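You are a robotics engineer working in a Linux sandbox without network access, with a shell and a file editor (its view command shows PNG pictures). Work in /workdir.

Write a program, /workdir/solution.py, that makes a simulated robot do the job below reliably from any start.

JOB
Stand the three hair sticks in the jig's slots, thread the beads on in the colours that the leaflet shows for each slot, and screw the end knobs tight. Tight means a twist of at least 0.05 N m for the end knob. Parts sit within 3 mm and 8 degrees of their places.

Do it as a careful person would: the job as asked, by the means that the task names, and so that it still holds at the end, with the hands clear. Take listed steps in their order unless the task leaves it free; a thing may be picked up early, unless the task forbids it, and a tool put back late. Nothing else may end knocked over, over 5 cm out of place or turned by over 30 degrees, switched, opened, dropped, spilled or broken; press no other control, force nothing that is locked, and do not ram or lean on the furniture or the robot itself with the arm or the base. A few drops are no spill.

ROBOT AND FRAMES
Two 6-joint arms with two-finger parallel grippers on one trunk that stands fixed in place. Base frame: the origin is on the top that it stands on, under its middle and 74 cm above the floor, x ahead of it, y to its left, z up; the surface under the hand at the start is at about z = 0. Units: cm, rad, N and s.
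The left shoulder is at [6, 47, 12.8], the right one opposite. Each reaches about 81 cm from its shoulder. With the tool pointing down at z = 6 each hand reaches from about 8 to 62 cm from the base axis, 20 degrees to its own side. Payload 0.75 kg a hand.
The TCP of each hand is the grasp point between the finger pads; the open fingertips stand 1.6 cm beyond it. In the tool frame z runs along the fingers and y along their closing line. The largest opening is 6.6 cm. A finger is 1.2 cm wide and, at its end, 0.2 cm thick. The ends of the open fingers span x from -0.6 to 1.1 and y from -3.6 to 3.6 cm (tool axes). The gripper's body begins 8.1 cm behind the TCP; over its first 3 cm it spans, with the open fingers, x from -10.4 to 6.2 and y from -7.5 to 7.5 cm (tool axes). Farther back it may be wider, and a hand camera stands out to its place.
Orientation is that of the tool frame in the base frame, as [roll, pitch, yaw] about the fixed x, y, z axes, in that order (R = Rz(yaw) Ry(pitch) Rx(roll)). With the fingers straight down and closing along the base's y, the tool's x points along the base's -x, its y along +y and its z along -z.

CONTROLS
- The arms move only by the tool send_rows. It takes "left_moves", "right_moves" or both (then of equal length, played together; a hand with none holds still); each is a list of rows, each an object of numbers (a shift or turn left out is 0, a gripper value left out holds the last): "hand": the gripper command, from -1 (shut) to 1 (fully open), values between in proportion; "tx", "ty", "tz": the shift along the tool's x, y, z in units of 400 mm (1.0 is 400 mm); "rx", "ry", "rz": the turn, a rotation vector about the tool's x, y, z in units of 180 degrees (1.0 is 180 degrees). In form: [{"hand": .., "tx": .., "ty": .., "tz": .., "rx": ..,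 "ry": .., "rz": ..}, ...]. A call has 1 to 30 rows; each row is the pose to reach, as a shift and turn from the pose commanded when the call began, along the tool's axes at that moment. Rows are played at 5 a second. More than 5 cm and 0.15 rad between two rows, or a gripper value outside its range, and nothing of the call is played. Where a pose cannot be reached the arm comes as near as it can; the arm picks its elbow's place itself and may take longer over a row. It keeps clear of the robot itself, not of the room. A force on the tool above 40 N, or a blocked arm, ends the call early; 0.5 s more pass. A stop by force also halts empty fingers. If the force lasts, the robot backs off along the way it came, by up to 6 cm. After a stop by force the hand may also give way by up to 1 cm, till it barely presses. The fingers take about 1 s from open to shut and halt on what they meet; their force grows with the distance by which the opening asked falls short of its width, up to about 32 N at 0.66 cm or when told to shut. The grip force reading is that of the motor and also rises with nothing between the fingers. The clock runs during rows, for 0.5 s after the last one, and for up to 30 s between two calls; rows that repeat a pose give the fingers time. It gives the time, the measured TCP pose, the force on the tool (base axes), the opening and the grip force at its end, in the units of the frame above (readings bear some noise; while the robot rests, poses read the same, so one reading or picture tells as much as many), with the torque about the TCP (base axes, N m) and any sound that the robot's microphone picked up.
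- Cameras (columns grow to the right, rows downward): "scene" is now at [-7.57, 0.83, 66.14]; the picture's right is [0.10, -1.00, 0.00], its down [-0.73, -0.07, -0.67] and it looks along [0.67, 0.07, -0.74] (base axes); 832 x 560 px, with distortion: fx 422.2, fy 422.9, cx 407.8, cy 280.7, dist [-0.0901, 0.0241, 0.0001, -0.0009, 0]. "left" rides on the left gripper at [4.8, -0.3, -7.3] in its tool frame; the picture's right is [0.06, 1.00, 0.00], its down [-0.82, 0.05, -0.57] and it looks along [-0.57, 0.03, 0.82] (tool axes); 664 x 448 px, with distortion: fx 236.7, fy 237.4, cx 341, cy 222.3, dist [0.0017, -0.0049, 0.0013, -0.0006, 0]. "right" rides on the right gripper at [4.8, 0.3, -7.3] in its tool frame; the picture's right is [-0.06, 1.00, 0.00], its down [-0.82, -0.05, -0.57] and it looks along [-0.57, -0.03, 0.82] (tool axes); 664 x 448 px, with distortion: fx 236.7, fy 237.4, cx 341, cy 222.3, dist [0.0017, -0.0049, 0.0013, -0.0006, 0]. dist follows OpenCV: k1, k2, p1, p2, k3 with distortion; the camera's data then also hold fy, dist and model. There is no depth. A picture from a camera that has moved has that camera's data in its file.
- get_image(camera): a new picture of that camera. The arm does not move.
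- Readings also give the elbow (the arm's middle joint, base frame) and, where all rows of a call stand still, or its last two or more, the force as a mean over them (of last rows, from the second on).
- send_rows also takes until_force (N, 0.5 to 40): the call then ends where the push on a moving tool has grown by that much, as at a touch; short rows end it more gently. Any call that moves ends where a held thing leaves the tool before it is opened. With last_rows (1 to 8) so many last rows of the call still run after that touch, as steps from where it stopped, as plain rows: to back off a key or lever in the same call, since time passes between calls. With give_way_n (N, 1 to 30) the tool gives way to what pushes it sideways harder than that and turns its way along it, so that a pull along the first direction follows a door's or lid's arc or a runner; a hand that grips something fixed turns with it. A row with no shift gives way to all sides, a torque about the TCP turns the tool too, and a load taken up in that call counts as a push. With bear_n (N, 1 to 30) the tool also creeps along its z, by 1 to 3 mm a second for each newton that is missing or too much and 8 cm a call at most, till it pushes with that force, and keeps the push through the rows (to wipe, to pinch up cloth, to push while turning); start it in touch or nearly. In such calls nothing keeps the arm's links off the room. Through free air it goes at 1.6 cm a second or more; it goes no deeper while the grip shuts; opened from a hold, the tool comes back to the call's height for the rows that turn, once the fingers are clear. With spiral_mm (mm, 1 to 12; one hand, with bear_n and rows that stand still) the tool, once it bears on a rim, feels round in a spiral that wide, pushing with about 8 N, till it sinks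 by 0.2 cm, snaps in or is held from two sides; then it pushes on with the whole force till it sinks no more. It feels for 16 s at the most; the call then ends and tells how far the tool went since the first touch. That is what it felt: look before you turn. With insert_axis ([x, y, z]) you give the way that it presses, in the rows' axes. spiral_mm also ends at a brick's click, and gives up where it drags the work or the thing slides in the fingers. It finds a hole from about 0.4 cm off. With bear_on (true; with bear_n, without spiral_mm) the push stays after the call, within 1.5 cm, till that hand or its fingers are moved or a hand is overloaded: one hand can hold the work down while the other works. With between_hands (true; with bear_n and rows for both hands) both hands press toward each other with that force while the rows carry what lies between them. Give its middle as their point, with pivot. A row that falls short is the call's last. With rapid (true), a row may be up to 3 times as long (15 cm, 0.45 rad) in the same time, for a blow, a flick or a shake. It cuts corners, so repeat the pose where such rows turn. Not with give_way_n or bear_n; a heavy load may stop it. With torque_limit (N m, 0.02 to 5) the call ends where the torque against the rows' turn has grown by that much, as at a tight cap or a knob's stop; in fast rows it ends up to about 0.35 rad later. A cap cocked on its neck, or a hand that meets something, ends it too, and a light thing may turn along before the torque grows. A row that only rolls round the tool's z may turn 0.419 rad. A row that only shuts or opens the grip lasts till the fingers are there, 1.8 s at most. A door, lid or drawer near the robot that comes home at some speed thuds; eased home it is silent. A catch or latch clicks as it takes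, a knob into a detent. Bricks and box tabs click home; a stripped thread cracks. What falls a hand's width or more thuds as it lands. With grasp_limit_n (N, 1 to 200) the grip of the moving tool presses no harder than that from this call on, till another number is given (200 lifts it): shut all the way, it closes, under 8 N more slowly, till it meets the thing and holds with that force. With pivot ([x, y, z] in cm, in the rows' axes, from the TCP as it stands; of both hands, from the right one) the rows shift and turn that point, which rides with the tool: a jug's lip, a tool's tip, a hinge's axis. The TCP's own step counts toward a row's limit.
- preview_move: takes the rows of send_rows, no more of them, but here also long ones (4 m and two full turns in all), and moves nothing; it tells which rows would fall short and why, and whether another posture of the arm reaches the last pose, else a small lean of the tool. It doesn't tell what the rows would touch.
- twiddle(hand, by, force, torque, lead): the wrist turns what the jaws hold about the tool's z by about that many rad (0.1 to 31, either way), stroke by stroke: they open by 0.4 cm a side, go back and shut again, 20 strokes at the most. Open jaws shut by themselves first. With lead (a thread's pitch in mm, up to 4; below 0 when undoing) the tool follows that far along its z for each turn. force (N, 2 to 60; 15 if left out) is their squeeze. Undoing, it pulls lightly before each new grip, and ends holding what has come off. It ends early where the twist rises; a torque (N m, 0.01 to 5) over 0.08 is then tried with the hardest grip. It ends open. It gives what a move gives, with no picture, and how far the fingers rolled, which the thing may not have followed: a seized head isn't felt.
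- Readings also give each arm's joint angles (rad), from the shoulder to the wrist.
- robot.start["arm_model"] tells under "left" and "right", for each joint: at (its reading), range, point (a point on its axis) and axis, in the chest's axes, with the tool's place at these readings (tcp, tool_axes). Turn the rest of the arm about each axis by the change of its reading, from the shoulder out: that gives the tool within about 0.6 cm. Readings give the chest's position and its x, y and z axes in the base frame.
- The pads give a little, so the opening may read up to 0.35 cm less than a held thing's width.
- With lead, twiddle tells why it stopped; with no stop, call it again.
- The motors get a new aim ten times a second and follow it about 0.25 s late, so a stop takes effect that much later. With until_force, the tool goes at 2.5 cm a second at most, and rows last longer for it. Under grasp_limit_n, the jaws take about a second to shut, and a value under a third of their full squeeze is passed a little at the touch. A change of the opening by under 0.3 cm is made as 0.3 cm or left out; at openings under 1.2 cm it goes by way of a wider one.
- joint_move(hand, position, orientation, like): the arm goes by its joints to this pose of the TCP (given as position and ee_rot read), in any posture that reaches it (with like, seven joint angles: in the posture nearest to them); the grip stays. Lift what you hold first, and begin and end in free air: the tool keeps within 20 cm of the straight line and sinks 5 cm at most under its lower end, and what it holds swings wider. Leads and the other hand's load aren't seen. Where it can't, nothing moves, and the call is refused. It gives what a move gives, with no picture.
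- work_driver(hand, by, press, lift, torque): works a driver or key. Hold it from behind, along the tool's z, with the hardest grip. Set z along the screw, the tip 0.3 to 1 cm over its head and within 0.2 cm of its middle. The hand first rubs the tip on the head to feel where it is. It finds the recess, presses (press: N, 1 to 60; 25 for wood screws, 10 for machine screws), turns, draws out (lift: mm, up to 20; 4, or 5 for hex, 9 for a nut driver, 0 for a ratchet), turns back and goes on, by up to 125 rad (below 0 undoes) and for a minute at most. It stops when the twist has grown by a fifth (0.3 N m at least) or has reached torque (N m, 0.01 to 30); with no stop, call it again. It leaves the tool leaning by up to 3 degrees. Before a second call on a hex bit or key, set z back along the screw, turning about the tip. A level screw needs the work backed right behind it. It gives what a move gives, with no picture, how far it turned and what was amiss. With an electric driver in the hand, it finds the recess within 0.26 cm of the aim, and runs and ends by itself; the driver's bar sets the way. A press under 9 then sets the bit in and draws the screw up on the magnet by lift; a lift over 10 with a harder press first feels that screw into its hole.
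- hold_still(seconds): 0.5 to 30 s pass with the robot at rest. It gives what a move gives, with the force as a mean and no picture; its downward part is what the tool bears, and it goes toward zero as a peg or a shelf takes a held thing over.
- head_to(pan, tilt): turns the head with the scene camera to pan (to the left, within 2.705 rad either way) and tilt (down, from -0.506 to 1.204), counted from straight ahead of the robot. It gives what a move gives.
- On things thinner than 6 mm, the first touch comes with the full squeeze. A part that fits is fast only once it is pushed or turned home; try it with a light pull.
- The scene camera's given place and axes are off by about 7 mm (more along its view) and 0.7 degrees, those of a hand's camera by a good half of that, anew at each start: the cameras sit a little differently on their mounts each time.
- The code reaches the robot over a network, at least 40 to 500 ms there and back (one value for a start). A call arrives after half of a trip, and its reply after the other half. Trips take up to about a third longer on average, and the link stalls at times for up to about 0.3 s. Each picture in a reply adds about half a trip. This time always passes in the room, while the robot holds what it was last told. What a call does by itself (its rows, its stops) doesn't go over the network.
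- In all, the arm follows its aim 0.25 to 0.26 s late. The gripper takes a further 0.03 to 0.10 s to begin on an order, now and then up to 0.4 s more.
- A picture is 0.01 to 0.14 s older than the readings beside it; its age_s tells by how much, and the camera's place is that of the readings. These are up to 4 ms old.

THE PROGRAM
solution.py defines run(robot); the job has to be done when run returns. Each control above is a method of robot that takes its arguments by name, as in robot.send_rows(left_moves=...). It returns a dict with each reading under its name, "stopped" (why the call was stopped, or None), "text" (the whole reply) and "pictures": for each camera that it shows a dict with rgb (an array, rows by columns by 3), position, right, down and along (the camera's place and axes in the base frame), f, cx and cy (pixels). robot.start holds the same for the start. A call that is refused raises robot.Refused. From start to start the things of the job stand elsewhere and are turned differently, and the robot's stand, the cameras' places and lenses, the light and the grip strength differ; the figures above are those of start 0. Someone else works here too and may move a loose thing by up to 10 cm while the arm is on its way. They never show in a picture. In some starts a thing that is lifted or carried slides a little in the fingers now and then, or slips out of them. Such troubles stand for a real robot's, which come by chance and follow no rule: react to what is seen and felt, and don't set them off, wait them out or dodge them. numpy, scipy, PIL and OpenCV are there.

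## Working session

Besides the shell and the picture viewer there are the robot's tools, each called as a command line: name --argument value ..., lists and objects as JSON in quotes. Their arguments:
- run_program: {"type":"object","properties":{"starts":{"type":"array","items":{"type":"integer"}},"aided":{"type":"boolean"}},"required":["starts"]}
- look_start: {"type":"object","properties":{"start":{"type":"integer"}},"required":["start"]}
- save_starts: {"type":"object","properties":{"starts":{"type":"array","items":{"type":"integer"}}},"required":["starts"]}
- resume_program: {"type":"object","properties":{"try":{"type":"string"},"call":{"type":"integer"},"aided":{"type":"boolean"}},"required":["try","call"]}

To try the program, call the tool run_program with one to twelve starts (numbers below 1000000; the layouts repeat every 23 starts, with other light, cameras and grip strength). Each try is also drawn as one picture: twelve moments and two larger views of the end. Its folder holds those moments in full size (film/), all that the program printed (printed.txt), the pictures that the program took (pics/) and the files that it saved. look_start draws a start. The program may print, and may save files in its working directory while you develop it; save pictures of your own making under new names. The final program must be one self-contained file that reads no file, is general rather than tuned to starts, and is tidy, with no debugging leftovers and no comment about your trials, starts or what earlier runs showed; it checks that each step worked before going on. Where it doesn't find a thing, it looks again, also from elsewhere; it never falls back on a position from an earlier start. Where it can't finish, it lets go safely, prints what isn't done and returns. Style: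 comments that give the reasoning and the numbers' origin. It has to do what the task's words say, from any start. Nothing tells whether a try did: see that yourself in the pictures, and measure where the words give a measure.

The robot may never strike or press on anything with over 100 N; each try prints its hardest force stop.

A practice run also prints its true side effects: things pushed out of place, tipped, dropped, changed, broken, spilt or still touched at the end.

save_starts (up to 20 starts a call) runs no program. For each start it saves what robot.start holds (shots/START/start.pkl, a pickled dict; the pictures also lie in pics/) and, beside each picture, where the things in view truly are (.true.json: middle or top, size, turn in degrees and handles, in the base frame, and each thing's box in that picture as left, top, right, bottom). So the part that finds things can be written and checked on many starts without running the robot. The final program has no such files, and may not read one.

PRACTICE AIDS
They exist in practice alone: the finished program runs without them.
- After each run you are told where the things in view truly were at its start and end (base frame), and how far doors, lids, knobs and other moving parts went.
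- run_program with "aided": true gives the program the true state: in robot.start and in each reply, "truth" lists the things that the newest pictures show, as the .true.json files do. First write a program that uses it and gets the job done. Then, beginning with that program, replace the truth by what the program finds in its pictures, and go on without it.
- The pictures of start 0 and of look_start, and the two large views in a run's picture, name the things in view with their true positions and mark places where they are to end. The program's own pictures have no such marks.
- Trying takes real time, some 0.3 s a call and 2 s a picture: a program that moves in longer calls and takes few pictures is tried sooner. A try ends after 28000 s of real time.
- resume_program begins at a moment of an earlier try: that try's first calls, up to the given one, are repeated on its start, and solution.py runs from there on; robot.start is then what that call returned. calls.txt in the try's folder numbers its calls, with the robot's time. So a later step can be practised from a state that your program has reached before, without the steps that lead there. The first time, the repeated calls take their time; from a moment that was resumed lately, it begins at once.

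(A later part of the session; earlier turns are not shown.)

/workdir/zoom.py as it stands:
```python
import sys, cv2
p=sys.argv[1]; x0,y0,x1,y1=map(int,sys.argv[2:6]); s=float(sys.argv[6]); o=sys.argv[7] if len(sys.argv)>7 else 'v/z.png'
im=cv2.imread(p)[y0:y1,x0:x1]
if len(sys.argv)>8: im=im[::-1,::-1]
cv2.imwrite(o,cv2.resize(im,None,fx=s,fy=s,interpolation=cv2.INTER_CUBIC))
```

View /workdir/v/z.png

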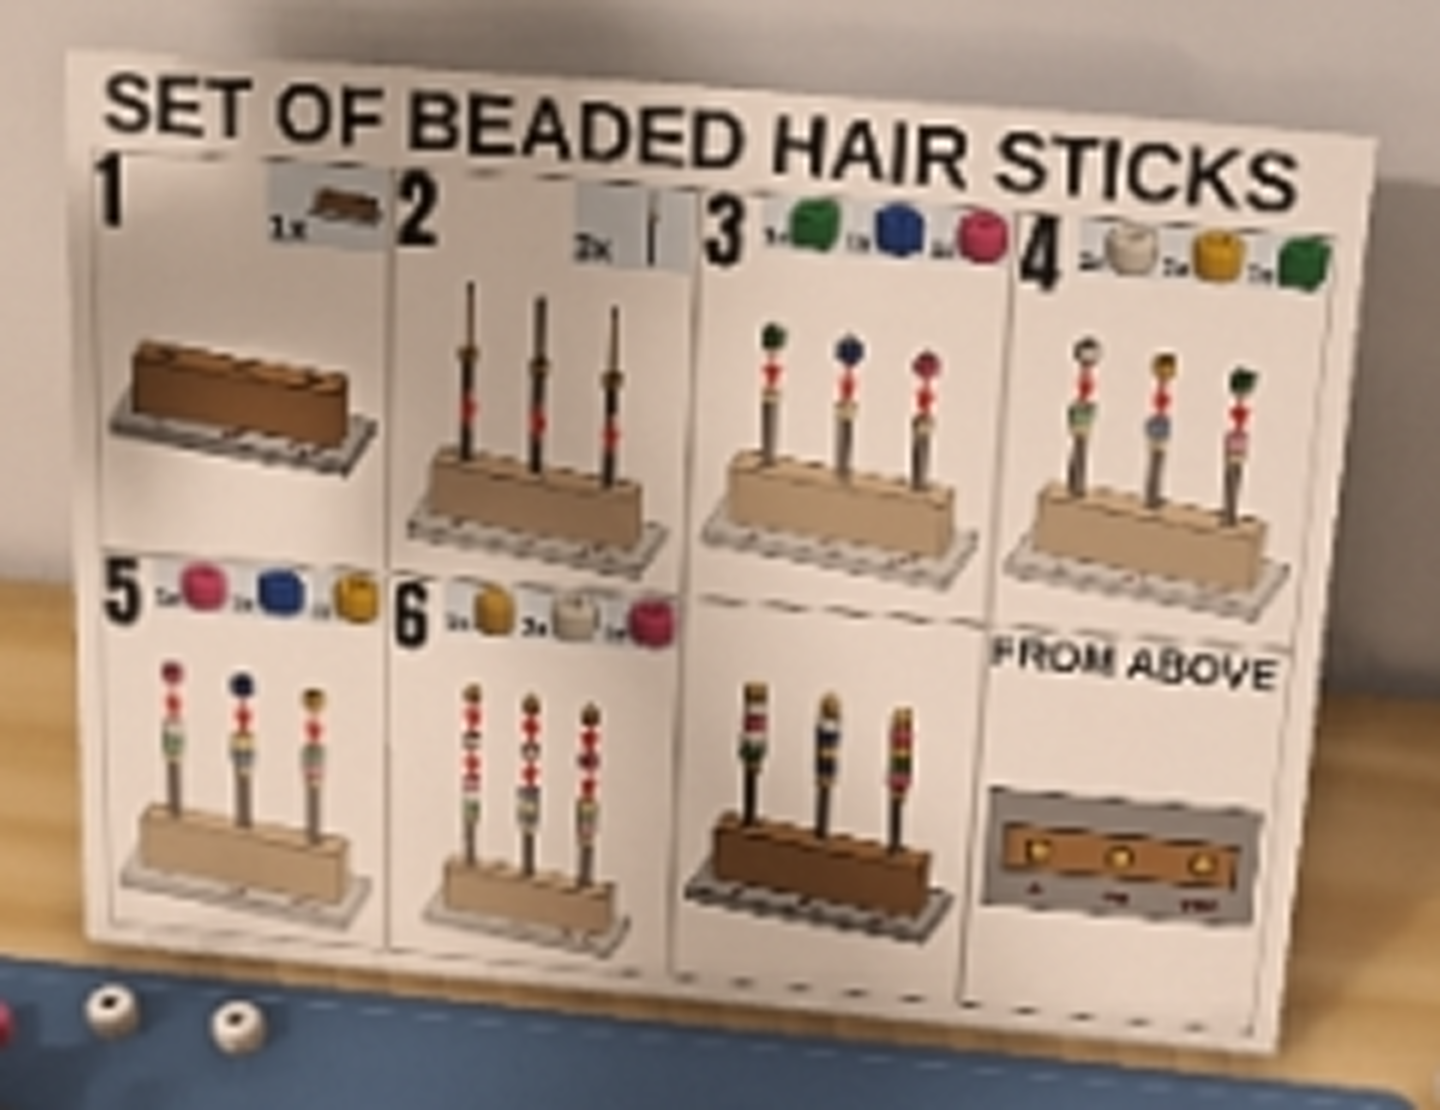

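View /workdir/v/m0.png

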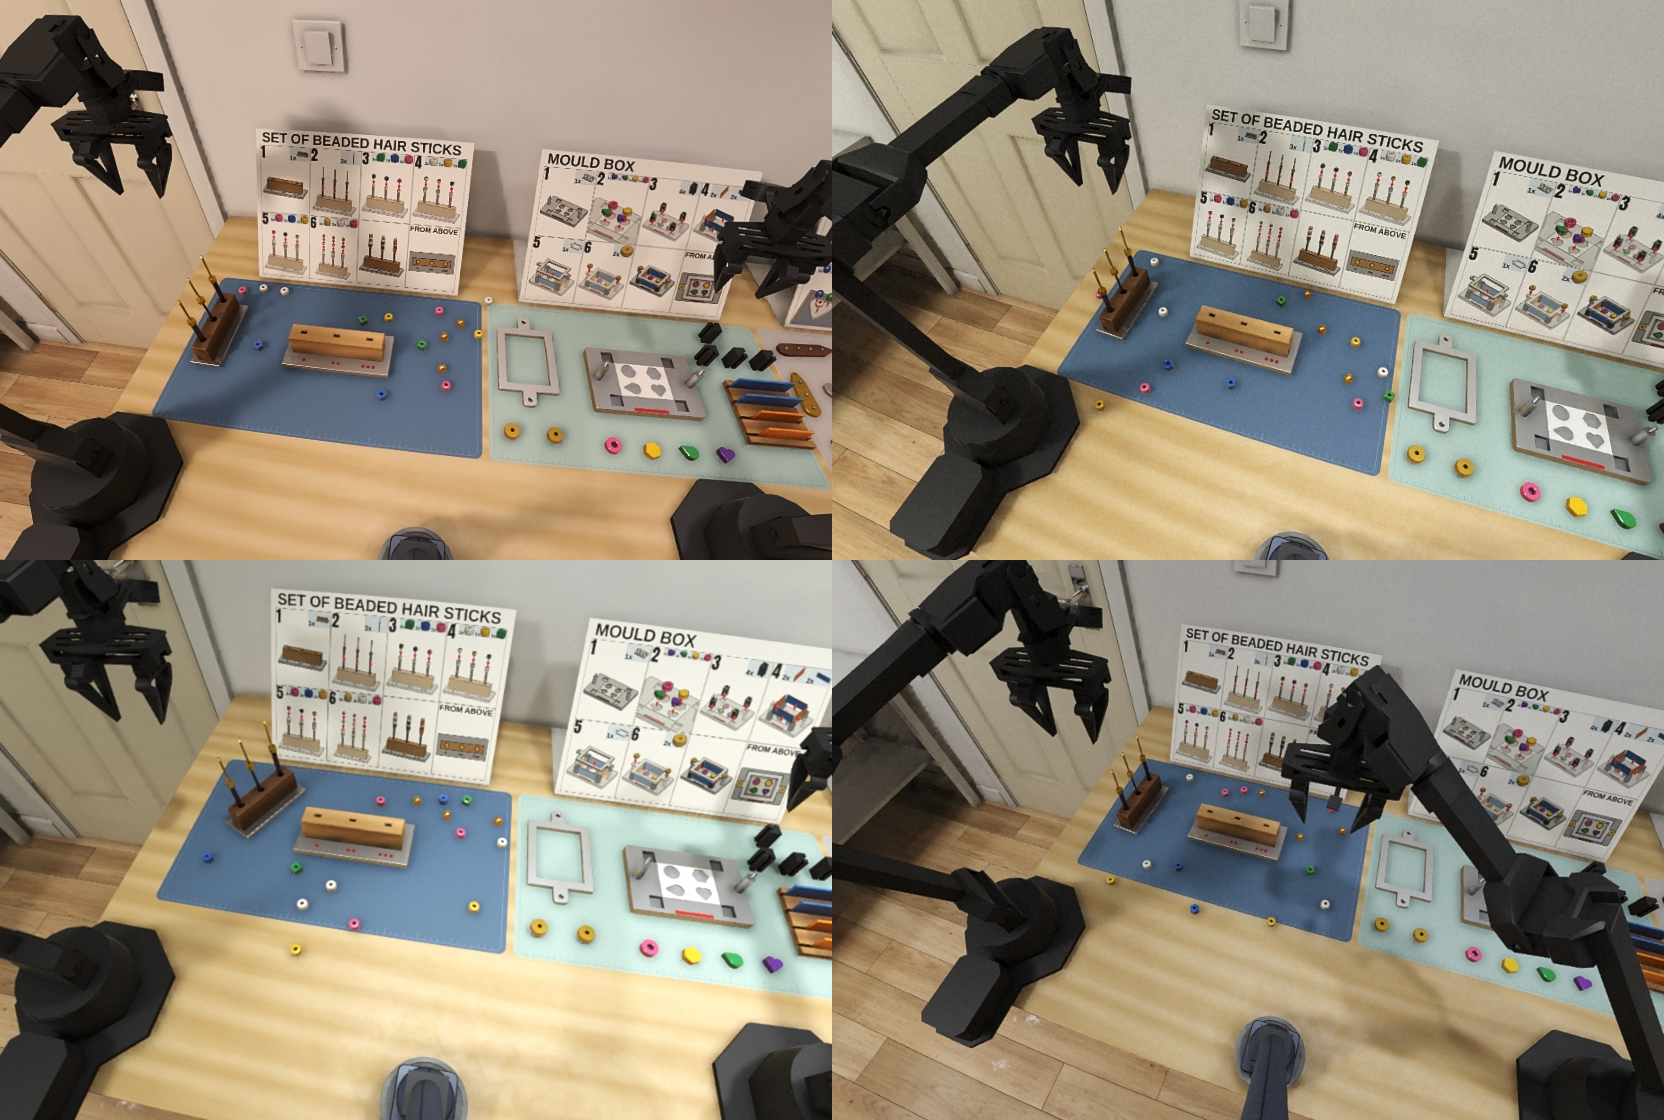

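View /workdir/v/m1.png

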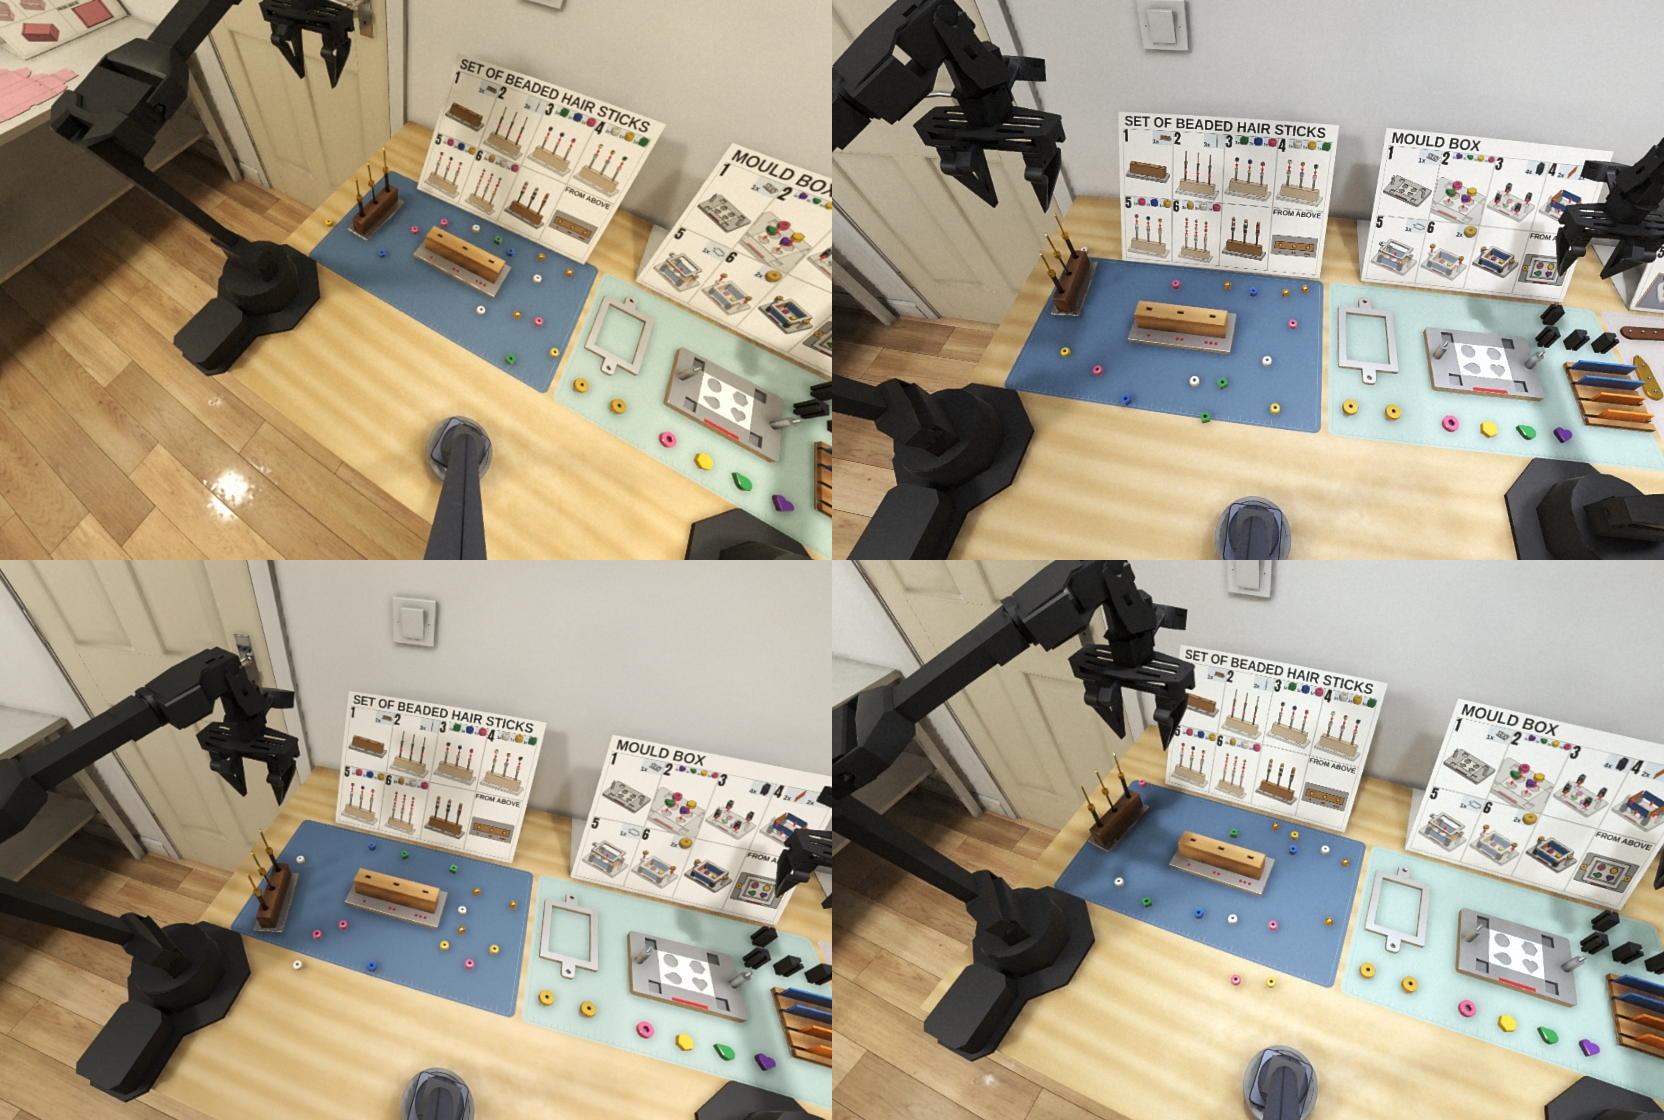

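View /workdir/v/m2.png

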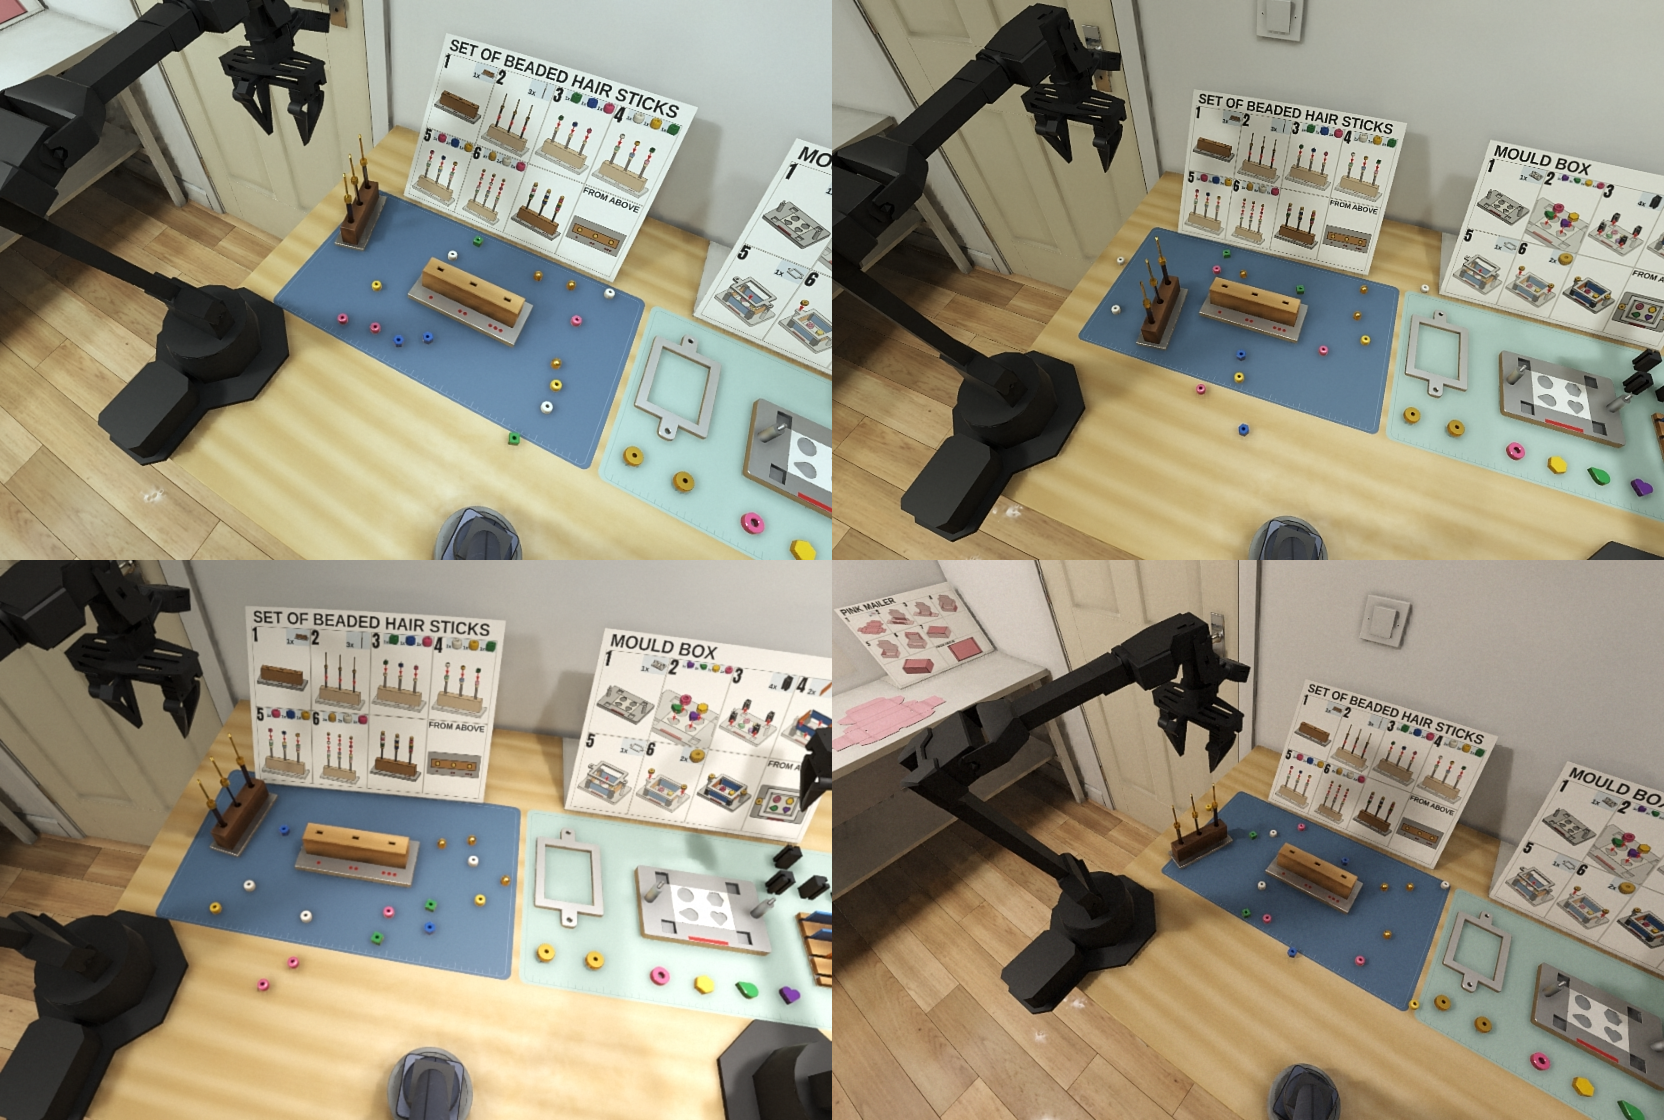

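```bash
cd /workdir; python3 -c "
import json,pickle
for i in range(12):
    T={}
    for c in ['scene','left','right']:
        for t in json.load(open(f'shots/{i}/pics/000_{c}.true.json'))['things']:
            T[(t['name'],tuple(t['centre']))]=t
    d=pickle.load(open(f'shots/{i}/start.pkl','rb'))
    print(i,d['left_position'],d['right_position'],d['chest position'],d['head pan, tilt'],d['pictures']['scene']['position'],d['pictures']['scene']['f'],d['pictures']['left']['f'],d['pictures']['right']['f'],d['pictures']['left']['cx'],d['pictures']['left']['dist'], d['arm_model']['left']['point'][0])
    print('   ',[(k[0],k[1],t['yaw'],t['tilt']) for k,t in sorted(T.items()) if 'bead' not in k[0]])
    print('   ',set(k for t in T.values() for k in t), set((t['name'],tuple(t['size'])) for t in T.values() if 'bead' not in t['name']))
"
```

```text
0 [37.85, 45.03, 31.12] [39.53, -47.03, 20.32] [0.02, -0.0, 12.8] [0.098, 0.831] [-7.57  0.83 66.14] 422.2 236.7 236.7 341.0 [ 0.0017 -0.0049  0.0013 -0.0006  0.    ] [6.0, 47.0, -4.8]
    [('end knob', (31.8, -1.7, 0.7), -160.0, 0), ('hair stick', (29.3, 40.2, 8.6), -66.0, 3), ('hair stick', (33.8, 40.5, 8.6), -131.0, 3), ('hair stick', (38.8, 40.6, 8.6), -21.0, 3)]
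    {'yaw', 'tilt', 'foot_top_z', 'centre', 'box', 'name', 'size'} {('end knob', (1.4, 1.4, 1.5)), ('hair stick', (1.3, 1.3, 15.5))}
1 [37.97, 42.64, 26.09] [39.55, -46.91, 20.33] [0.01, -0.0, 12.8] [0.33, 0.843] [-8.06  2.71 66.03] 447.8 236.7 236.7 341.0 [ 0.0017 -0.0049  0.0013 -0.0006  0.    ] [6.0, 47.0, -4.8]
    [('end knob', (46.6, 8.8, 0.7), -61.0, 0), ('hair stick', (28.7, 40.4, 8.6), -67.0, 3), ('hair stick', (33.3, 40.6, 8.6), -132.0, 3), ('hair stick', (38.2, 40.5, 8.6), -22.0, 3)]
    {'yaw', 'tilt', 'foot_top_z', 'centre', 'name', 'size'} {('end knob', (1.4, 1.4, 1.5)), ('hair stick', (1.3, 1.3, 15.5))}
2 [35.41, 43.86, 26.2] [39.5, -47.05, 20.31] [-0.01, 0.0, 12.8] [0.154, 0.939] [-8.28  1.2  65.26] 470.8 236.7 236.7 341.0 [ 0.0017 -0.0049  0.0013 -0.0006  0.    ] [6.0, 47.0, -4.8]
    [('end knob', (48.0, 8.0, 0.7), -85.0, 0), ('hair stick', (38.3, 36.4, 8.6), -93.0, 3), ('hair stick', (42.4, 34.6, 8.6), -158.0, 3), ('hair stick', (46.8, 32.4, 8.6), -48.0, 3)]
    {'yaw', 'tilt', 'foot_top_z', 'centre', 'box', 'name', 'size'} {('end knob', (1.4, 1.4, 1.5)), ('hair stick', (1.3, 1.3, 15.5))}
3 [26.83, 37.64, 31.25] [28.94, 0.19, 22.53] [-0.01, -0.0, 12.8] [0.314, 0.942] [-8.58  2.4  65.24] 395.5 236.7 236.7 341.0 [ 0.0017 -0.0049  0.0013 -0.0006  0.    ] [6.0, 47.0, -4.8]
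    [('end knob', (50.2, 15.3, 0.7), -63.0, 0), ('hair stick', (33.9, 39.5, 8.6), -70.0, 3), ('hair stick', (38.5, 39.5, 8.6), -135.0, 3), ('hair stick', (43.4, 39.1, 8.6), -25.0, 3)]
    {'yaw', 'tilt', 'foot_top_z', 'centre', 'box', 'name', 'size'} {('end knob', (1.4, 1.4, 1.5)), ('hair stick', (1.3, 1.3, 15.5))}
4 [32.75, 48.73, 31.69] [39.52, -47.05, 20.35] [0.0, -0.0, 12.8] [0.564, 1.028] [-9.9   3.86 64.59] 361.9 236.7 236.7 341.0 [ 0.0017 -0.0049  0.0013 -0.0006  0.    ] [6.0, 47.0, -4.8]
    [('end knob', (43.5, 3.1, 0.7), -98.0, 0), ('hair stick', (28.9, 39.6, 8.6), -68.0, 3), ('hair stick', (33.5, 39.8, 8.6), -133.0, 3), ('hair stick', (38.4, 39.7, 8.6), -23.0, 3)]
    {'yaw', 'tilt', 'foot_top_z', 'centre', 'name', 'size'} {('end knob', (1.4, 1.4, 1.5)), ('hair stick', (1.3, 1.3, 15.5))}
5 [26.77, 32.23, 34.97] [39.54, -46.92, 20.37] [-0.0, 0.01, 12.79] [0.134, 0.88] [-7.89  1.09 65.73] 416.5 236.7 236.7 341.0 [ 0.0017 -0.0049  0.0013 -0.0006  0.    ] [6.0, 47.0, -4.8]
    [('end knob', (44.3, 10.4, 0.7), 139.0, 0), ('hair stick', (34.8, 40.7, 8.6), -60.0, 3), ('hair stick', (39.3, 41.4, 8.6), -125.0, 3), ('hair stick', (44.2, 42.0, 8.6), -15.0, 3)]
    {'yaw', 'tilt', 'foot_top_z', 'centre', 'name', 'size'} {('end knob', (1.4, 1.4, 1.5)), ('hair stick', (1.3, 1.3, 15.5))}
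6 [29.57, 38.11, 26.21] [39.58, -47.02, 20.34] [0.01, -0.0, 12.81] [0.3, 0.834] [-7.93  2.5  66.11] 390.5 236.7 236.7 341.0 [ 0.0017 -0.0049  0.0013 -0.0006  0.    ] [6.0, 47.0, -4.8]
    [('end knob', (39.5, 2.0, 0.7), -74.0, 0), ('hair stick', (20.5, 38.4, 8.6), -50.0, 3), ('hair stick', (24.8, 39.9, 8.6), -115.0, 3), ('hair stick', (29.6, 41.3, 8.6), -5.0, 3)]
    {'yaw', 'tilt', 'foot_top_z', 'centre', 'name', 'size'} {('end knob', (1.4, 1.4, 1.5)), ('hair stick', (1.3, 1.3, 15.5))}
7 [28.84, 30.37, 32.66] [39.55, -47.07, 20.31] [-0.0, 0.01, 12.82] [0.356, 0.909] [-8.5   2.79 65.49] 400.6 236.7 236.7 341.0 [ 0.0017 -0.0049  0.0013 -0.0006  0.    ] [6.0, 47.0, -4.8]
    [('end knob', (45.7, 15.0, 0.7), -102.0, 0), ('hair stick', (30.0, 47.0, 8.6), -73.0, 3), ('hair stick', (34.6, 46.7, 8.6), -138.0, 3), ('hair stick', (39.4, 46.1, 8.6), -28.0, 3)]
    {'yaw', 'tilt', 'foot_top_z', 'centre', 'name', 'size'} {('end knob', (1.4, 1.4, 1.5)), ('hair stick', (1.3, 1.3, 15.5))}
8 [30.59, 47.66, 25.05] [39.54, -47.03, 20.31] [0.01, 0.0, 12.79] [0.527, 0.944] [-9.28  3.92 65.21] 469.4 236.7 236.7 341.0 [ 0.0017 -0.0049  0.0013 -0.0006  0.    ] [6.0, 47.0, -4.8]
    [('end knob', (43.7, 9.1, 0.7), -101.0, 0), ('hair stick', (34.8, 41.4, 8.6), -51.0, 3), ('hair stick', (39.1, 42.9, 8.6), -116.0, 3), ('hair stick', (43.9, 44.2, 8.6), -6.0, 3)]
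    {'yaw', 'tilt', 'foot_top_z', 'centre', 'box', 'name', 'size'} {('end knob', (1.4, 1.4, 1.5)), ('hair stick', (1.3, 1.3, 15.5))}
9 [37.63, 45.02, 28.52] [39.51, -47.12, 20.33] [0.0, -0.01, 12.78] [0.335, 0.855] [-8.14  2.74 65.93] 435.6 236.7 236.7 341.0 [ 0.0017 -0.0049  0.0013 -0.0006  0.    ] [6.0, 47.0, -4.8]
    [('end knob', (46.0, 21.9, 0.7), -23.0, 0), ('hair stick', (26.5, 32.0, 8.6), -58.0, 3), ('hair stick', (31.0, 32.9, 8.6), -123.0, 3), ('hair stick', (35.8, 33.6, 8.6), -13.0, 3)]
    {'yaw', 'tilt', 'foot_top_z', 'centre', 'box', 'name', 'size'} {('end knob', (1.4, 1.4, 1.5)), ('hair stick', (1.3, 1.3, 15.5))}
10 [32.04, 40.38, 26.28] [39.55, -46.9, 20.34] [-0.01, -0.01, 12.81] [0.173, 0.951] [-8.38  1.34 65.16] 474.1 236.7 236.7 341.0 [ 0.0017 -0.0049  0.0013 -0.0006  0.    ] [6.0, 47.0, -4.8]
    [('end knob', (37.8, 3.8, 0.7), -108.0, 0), ('hair stick', (31.8, 38.9, 8.6), -73.0, 3), ('hair stick', (36.4, 38.6, 8.6), -138.0, 3), ('hair stick', (41.2, 38.0, 8.6), -28.0, 3)]
    {'yaw', 'tilt', 'foot_top_z', 'centre', 'name', 'size'} {('end knob', (1.4, 1.4, 1.5)), ('hair stick', (1.3, 1.3, 15.5))}
11 [29.7, 38.8, 28.07] [39.54, -46.98, 20.33] [-0.02, -0.02, 12.8] [0.586, 0.85] [-9.04  4.62 65.98] 381.2 236.7 236.7 341.0 [ 0.0017 -0.0049  0.0013 -0.0006  0.    ] [6.0, 47.0, -4.8]
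    [('end knob', (44.2, 3.4, 0.7), 111.0, 0), ('hair stick', (27.4, 44.1, 8.6), -86.0, 3), ('hair stick', (31.7, 42.8, 8.6), -151.0, 3), ('hair stick', (36.3, 41.1, 8.6), -41.0, 3)]
    {'yaw', 'tilt', 'foot_top_z', 'centre', 'name', 'size'} {('end knob', (1.4, 1.4, 1.5)), ('hair stick', (1.3, 1.3, 15.5))}
```

look_start --start 2

```text
time_s: 0.0
left_position: [35.41, 43.86, 26.2]
left_ee_rot: [3.141, -0.012, 3.14]
left_force: [-0.3, -0.2, -0.2]
left_ft_torque: [0.0, 0.02, -0.01]
left_gripper_width: 6.6
left_grasp_force: 0.1
left_joint angles: [0.106, -0.197, 0.0, 1.676, 0.002, 1.677, 0.105]
left_elbow: [6.01, 46.99, 43.4]
right_position: [39.5, -47.05, 20.31]
right_ee_rot: [-3.14, -0.016, -3.138]
right_force: [1.0, -0.4, 0.1]
right_ft_torque: [-0.01, -0.03, 0.04]
right_gripper_width: 6.6
right_grasp_force: 0.1
right_joint angles: [0.0, -0.066, 0.0, 1.731, -0.002, 1.492, -0.003]
right_elbow: [9.99, -46.98, 43.11]
chest position: [-0.01, 0.0, 12.8]
chest axes: [[1.0, 0.0, 0.0], [0.0, 1.0, 0.0], [0.0, 0.0, 1.0]]
head pan, tilt: [0.154, 0.939]
pictures: runs/002_start2/pics/000_scene.png, runs/002_start2/pics/000_right.png, runs/002_start2/pics/000_left.png
```

View /workdir/runs/002_start2/pics/000_left.png

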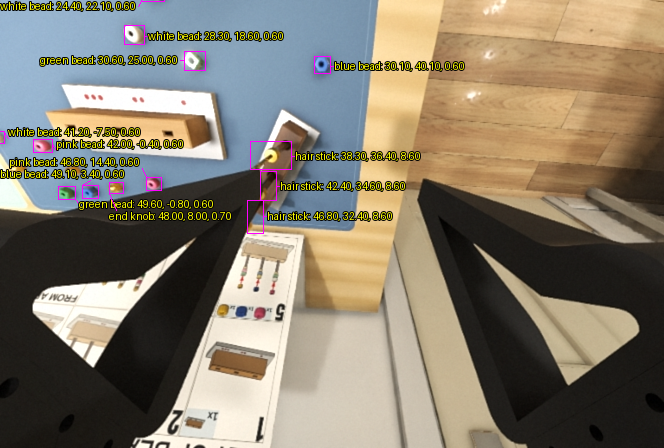

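```bash
cd /workdir; python3 zoom.py shots/10/pics/000_scene.png 170 150 530 440 4 v/z.png; ls -R runs; which gcc g++; python3 -c "import mujoco" ; python3 -c "import torch"; python3 -c "import sklearn";  python3 -c "import matplotlib"
```

```text
runs:
002_start2

runs/002_start2:
pics

runs/002_start2/pics:
000_left.json
000_left.png
000_right.json
000_right.png
000_scene.json
000_scene.pngwhich: no gcc in (/usr/local/sbin:/usr/local/bin:/usr/sbin:/usr/bin:/sbin:/bin)
which: no g++ in (/usr/local/sbin:/usr/local/bin:/usr/sbin:/usr/bin:/sbin:/bin)
Traceback (most recent call last):
  File "<string>", line 1, in <module>
    import torch
ModuleNotFoundError: No module named 'torch'
Traceback (most recent call last):
  File "<string>", line 1, in <module>
    import sklearn
ModuleNotFoundError: No module named 'sklearn'
Traceback (most recent call last):
  File "<string>", line 1, in <module>
    import matplotlib
ModuleNotFoundError: No module named 'matplotlib'
```

View /workdir/v/z.png

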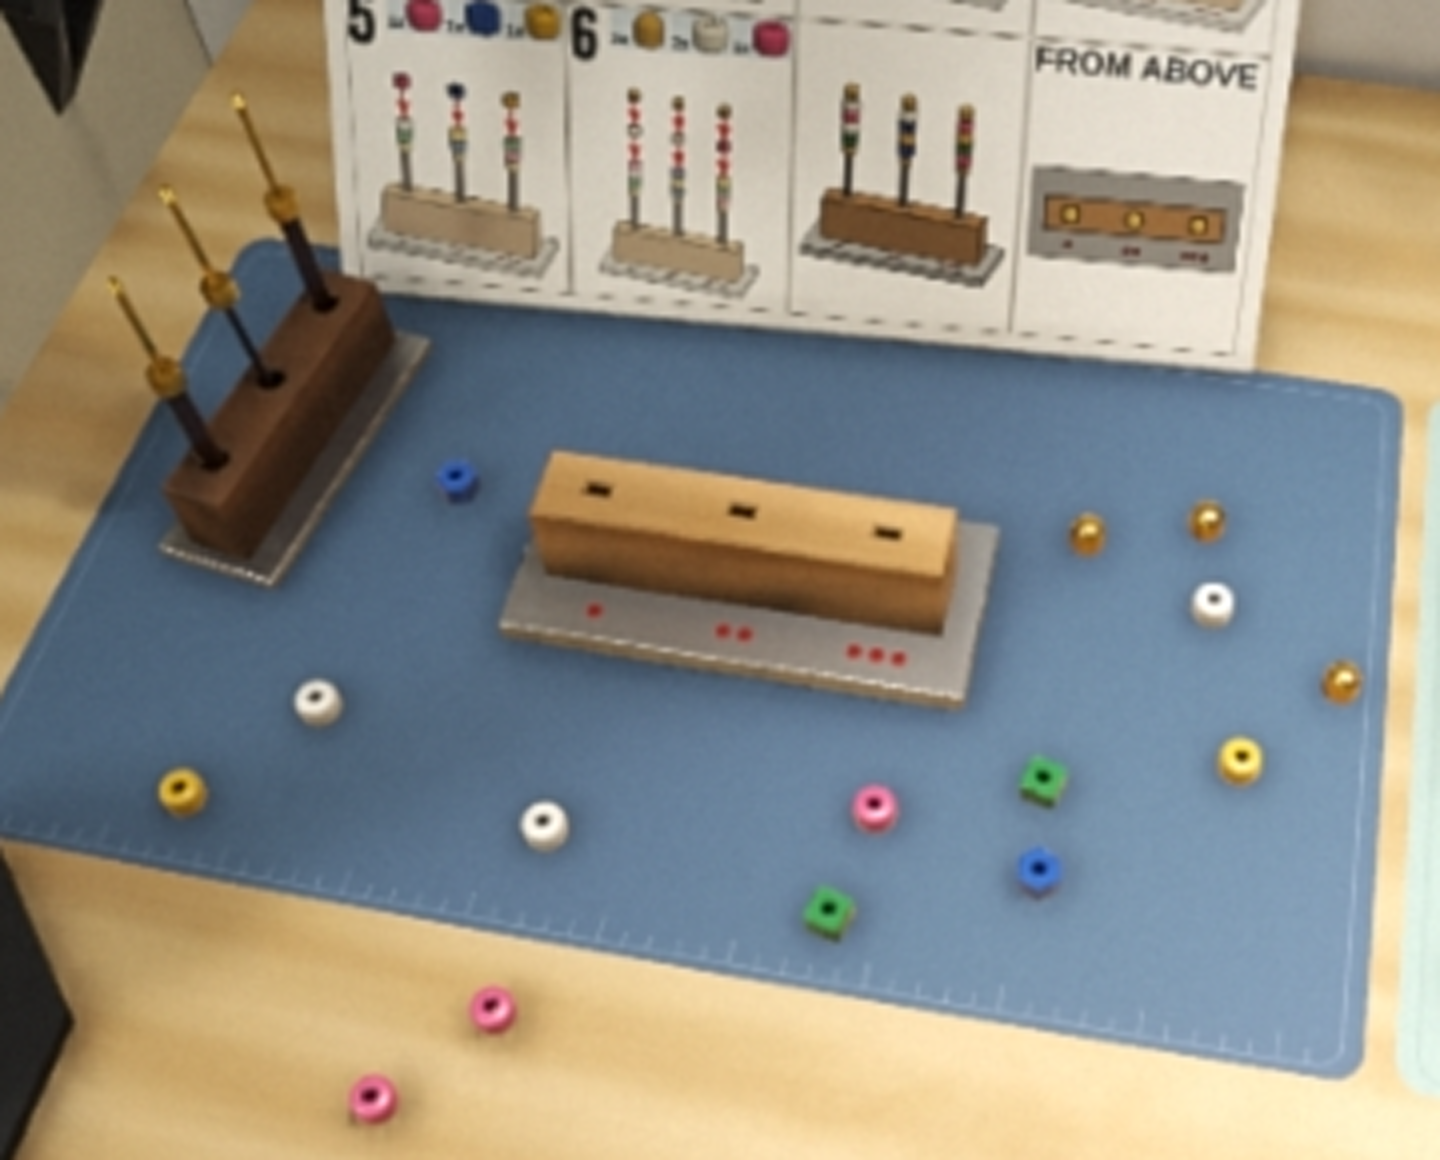

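```bash
cd /workdir; mkdir -p dev; cat > dev/base.py <<'E'
import numpy as np, cv2, pickle, time
from scipy.spatial.transform import Rotation as Rot
np.set_printoptions(precision=3, suppress=True, linewidth=170)
def rv(v): return Rot.from_rotvec(v).as_matrix()
def logR(R): return Rot.from_matrix(R).as_rotvec()
def rpy(e): return Rot.from_euler('xyz', e).as_matrix()
def to_rpy(R): return Rot.from_matrix(R).as_euler('xyz')
DOWN=np.diag([-1.,1,-1])
def down(yaw=0,tilt=0):
    return rv([0,0,yaw])@rv([0,-tilt,0])@DOWN
def ray(pic,uv):
    K=np.array([[pic['f'],0,pic['cx']],[0,pic['fy'],pic['cy']],[0,0,1.]])
    n=cv2.undistortPoints(np.array(uv,float).reshape(-1,1,2),K,np.array(pic['dist'],float)).reshape(-1,2)
    R=np.array([pic['right'],pic['down'],pic['along']]).T
    return np.c_[n,np.ones(len(n))]@R.T
def onz(pic,uv,z):
    d=ray(pic,uv); p=np.array(pic['position'])
    return p+d*((z-p[2])/d[:,2])[:,None]
def proj(pic,P):
    K=np.array([[pic['f'],0,pic['cx']],[0,pic['fy'],pic['cy']],[0,0,1.]])
    R=np.array([pic['right'],pic['down'],pic['along']]).T
    c=(np.array(P,float).reshape(-1,3)-pic['position'])@R
    return cv2.projectPoints(c,np.zeros(3),np.zeros(3),K,np.array(pic['dist'],float))[0].reshape(-1,2)
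class Kin:
    def __init__(s,m,chest=(0,0,12.8)):
        idx=[0,1,3,4,5,6]
        s.at=np.array(m['at'])[idx]; s.rng=np.array(m['range'])[idx]
        s.pt=np.array(m['point'])[idx]+chest; s.ax=np.array(m['axis'])[idx]
        s.ax/=np.linalg.norm(s.ax,axis=1)[:,None]
        s.tcp=np.array(m['tcp'])+chest; s.R=Rot.from_matrix(np.array(m['tool_axes']).T).as_matrix()
    def fk(s,q,jac=False):
        R=np.eye(3); t=np.zeros(3); A=[];P=[]
        for i in range(6):
            a=R@s.ax[i]; p=R@s.pt[i]+t; A.append(a);P.append(p)
            Q=rv(a*(q[i]-s.at[i])); R=Q@R; t=Q@(t-p)+p
        p=R@s.tcp+t; Rt=R@s.R
        if not jac: return p,Rt
        A=np.array(A);P=np.array(P)
        return p,Rt,np.vstack([np.cross(A,p-P).T,A.T])
    def ik(s,p,R,q):
        q=np.array(q,float)
        for k in range(60):
            a,B,J=s.fk(q,True)
            e=np.r_[p-a,20*logR(R@B.T)]; J=J.copy(); J[3:]*=20
            if np.linalg.norm(e)<1e-4: break
            d=np.linalg.solve(J.T@J+1e-2*np.eye(6),J.T@e); d*=min(1,.3/np.abs(d).max())
            q=np.clip(q+d,s.rng[:,0],s.rng[:,1])
        return q,np.linalg.norm(e)
class Arm:
    def __init__(s,robot,side,log):
        s.r=robot; s.side=side; s.last=robot.start; s.log=log
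        s.cp,s.cR=s.pose(); s.hand=1.
    def pose(s): return np.array(s.last[s.side+'_position']),rpy(s.last[s.side+'_ee_rot'])
    def q(s): return np.array(s.last[s.side+'_joint angles'])[[0,1,3,4,5,6]]
    def rec(s,tag,r):
        s.last=r
        s.log.append(dict(tag=tag,side=s.side,cp=s.cp.copy(),cR=s.cR.copy(),hand=s.hand,r=r))
    def rows(s,poses,hand=None,tag='rows',**kw):
        rows=[]
        for p,R in poses:
            t=s.cR.T@(p-s.cp)/40; w=logR(s.cR.T@R)/np.pi
            row=dict(tx=t[0],ty=t[1],tz=t[2],rx=w[0],ry=w[1],rz=w[2])
            if hand is not None: row['hand']=hand
            rows.append({k:float(v) for k,v in row.items()})
        r=s.r.send_rows(**{s.side+'_moves':rows},**kw)
        s.cp,s.cR=np.array(poses[-1][0],float),poses[-1][1]
        if hand is not None: s.hand=hand
        s.rec(tag,r)
        if r['stopped']: print('STOP',r['stopped'])
        return r
    def go(s,p,R=None,step=3.,hold=0,hand=None,tag='go',**kw):
        p=np.array(p,float); R=s.cR if R is None else R
        w=logR(s.cR.T@R); n=int(max(1,np.ceil(np.linalg.norm(p-s.cp)/step),np.ceil(np.linalg.norm(w)/.14)))
        poses=[(s.cp+(p-s.cp)*k/n,s.cR@rv(w*k/n)) for k in range(1,n+1)]+[(p,R)]*hold
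        for i in range(0,len(poses),30): r=s.rows(poses[i:i+30],hand,tag,**kw)
        return r
    def pic(s,cam=None,tag='pic'):
        r=s.r.get_image(camera=cam or s.side); 
        s.log.append(dict(tag=tag,side=s.side,cp=s.cp.copy(),cR=s.cR.copy(),hand=s.hand,r=r,prev=s.last))
        return r['pictures'][cam or s.side]
E
python3 -c "
import sys; sys.path.insert(0,'dev')
from base import *
import json
for i,uv in [(0,[[305,332],[336,336],[369,340]]),(10,[[319.5,272.2],[355.5,277.8],[392,283]])]:
    d=pickle.load(open(f'shots/{i}/start.pkl','rb')); p=d['pictures']['scene']
    print(onz(p,uv,4.5))
    k=Kin(d['arm_model']['left']); print(k.fk(np.array(d['left_joint angles'])[[0,1,3,4,5,6]]),d['left_position'],rpy(d['left_ee_rot']))
d=pickle.load(open(f'shots/0/start.pkl','rb')); p=d['pictures']['scene']
print(onz(p,[[259,277],[458,295]],0))
"

```

```text
[[34.352 23.42   4.5  ]
 [34.071 17.69   4.5  ]
 [33.819 11.726  4.5  ]]
(array([37.837, 45.032, 31.093]), array([[-1.   , -0.001, -0.016],
       [-0.001,  1.   ,  0.003],
       [ 0.016,  0.003, -1.   ]])) [37.85, 45.03, 31.12] [[-1.    -0.    -0.014]
 [-0.     1.     0.004]
 [ 0.014  0.004 -1.   ]]
[[33.397 22.961  4.5  ]
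 [33.317 17.028  4.5  ]
 [33.327 11.156  4.5  ]]
(array([32.037, 40.39 , 26.251]), array([[-1.   ,  0.001, -0.011],
       [ 0.001,  1.   ,  0.005],
       [ 0.011,  0.005, -1.   ]])) [32.04, 40.38, 26.28] [[-1.     0.002 -0.01 ]
 [ 0.002  1.     0.004]
 [ 0.01   0.004 -1.   ]]
[[50.548 38.832  0.   ]
 [49.641 -3.974  0.   ]]
```

```bash
cd /workdir; cat > dev/e1.py <<'E'
def run(robot):
    log=[]
    L=Arm(robot,'left',log); R=Arm(robot,'right',log)
    try:
        r=L.go([33,40.4,26],down(0),hold=1); print(r['text']); print(r.keys(), r['pictures'].keys())
        g=robot.get_image(camera='left'); print(g['text'], g.keys())
        L.go([33.8,40.4,20],down(0),hold=1); L.pic()
        L.go([33.8,40.4,20],down(-np.pi/2),hold=1); L.pic()
        L.go([33.8,38,21],down(0),hold=1)
        L.go([34,17.5,21],down(0),hold=1); L.pic()
        L.go([34,17.5,12],down(0),hold=1); L.pic()
        L.go([34,17.5,8],down(0),hold=1); L.pic(); L.pic('scene')
        L.go([34,17.5,14],down(0),hold=1)
        # small steps
        for ax in range(3):
            for sg in [1]*6+[-1]*12+[1]*6:
                p=L.cp.copy(); p[ax]+=sg*.2
                r=L.go(p,tag='step')
                print(ax,L.cp,L.pose()[0]-L.cp,np.degrees(logR(L.pose()[1]@L.cR.T)),L.q(),r['left_force'],r['time_s'])
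        L.go([33,0,12],down(-.8),hold=1); L.pic()
        L.go([32,-1,5],down(-.8),hold=1); L.pic()
        L.go([32,-1,15],down(-.8),hold=1)
        L.go([35,17,22],down(0,.9),hold=1); L.pic()
        L.go([40,17,16],down(0,.9),hold=1); L.pic()
    finally:
        for e in log:
            r=e['r']
            if e['tag']!='step' and 'left_position' in r: print(e['tag'],e['cp'],r['left_position'],r['left_ee_rot'],r['left_force'],r['time_s'],list(r['pictures']))
        pickle.dump(log,open('log.pkl','wb'))
E
cat dev/base.py dev/e1.py > solution.py
```

```text
(no output)
```

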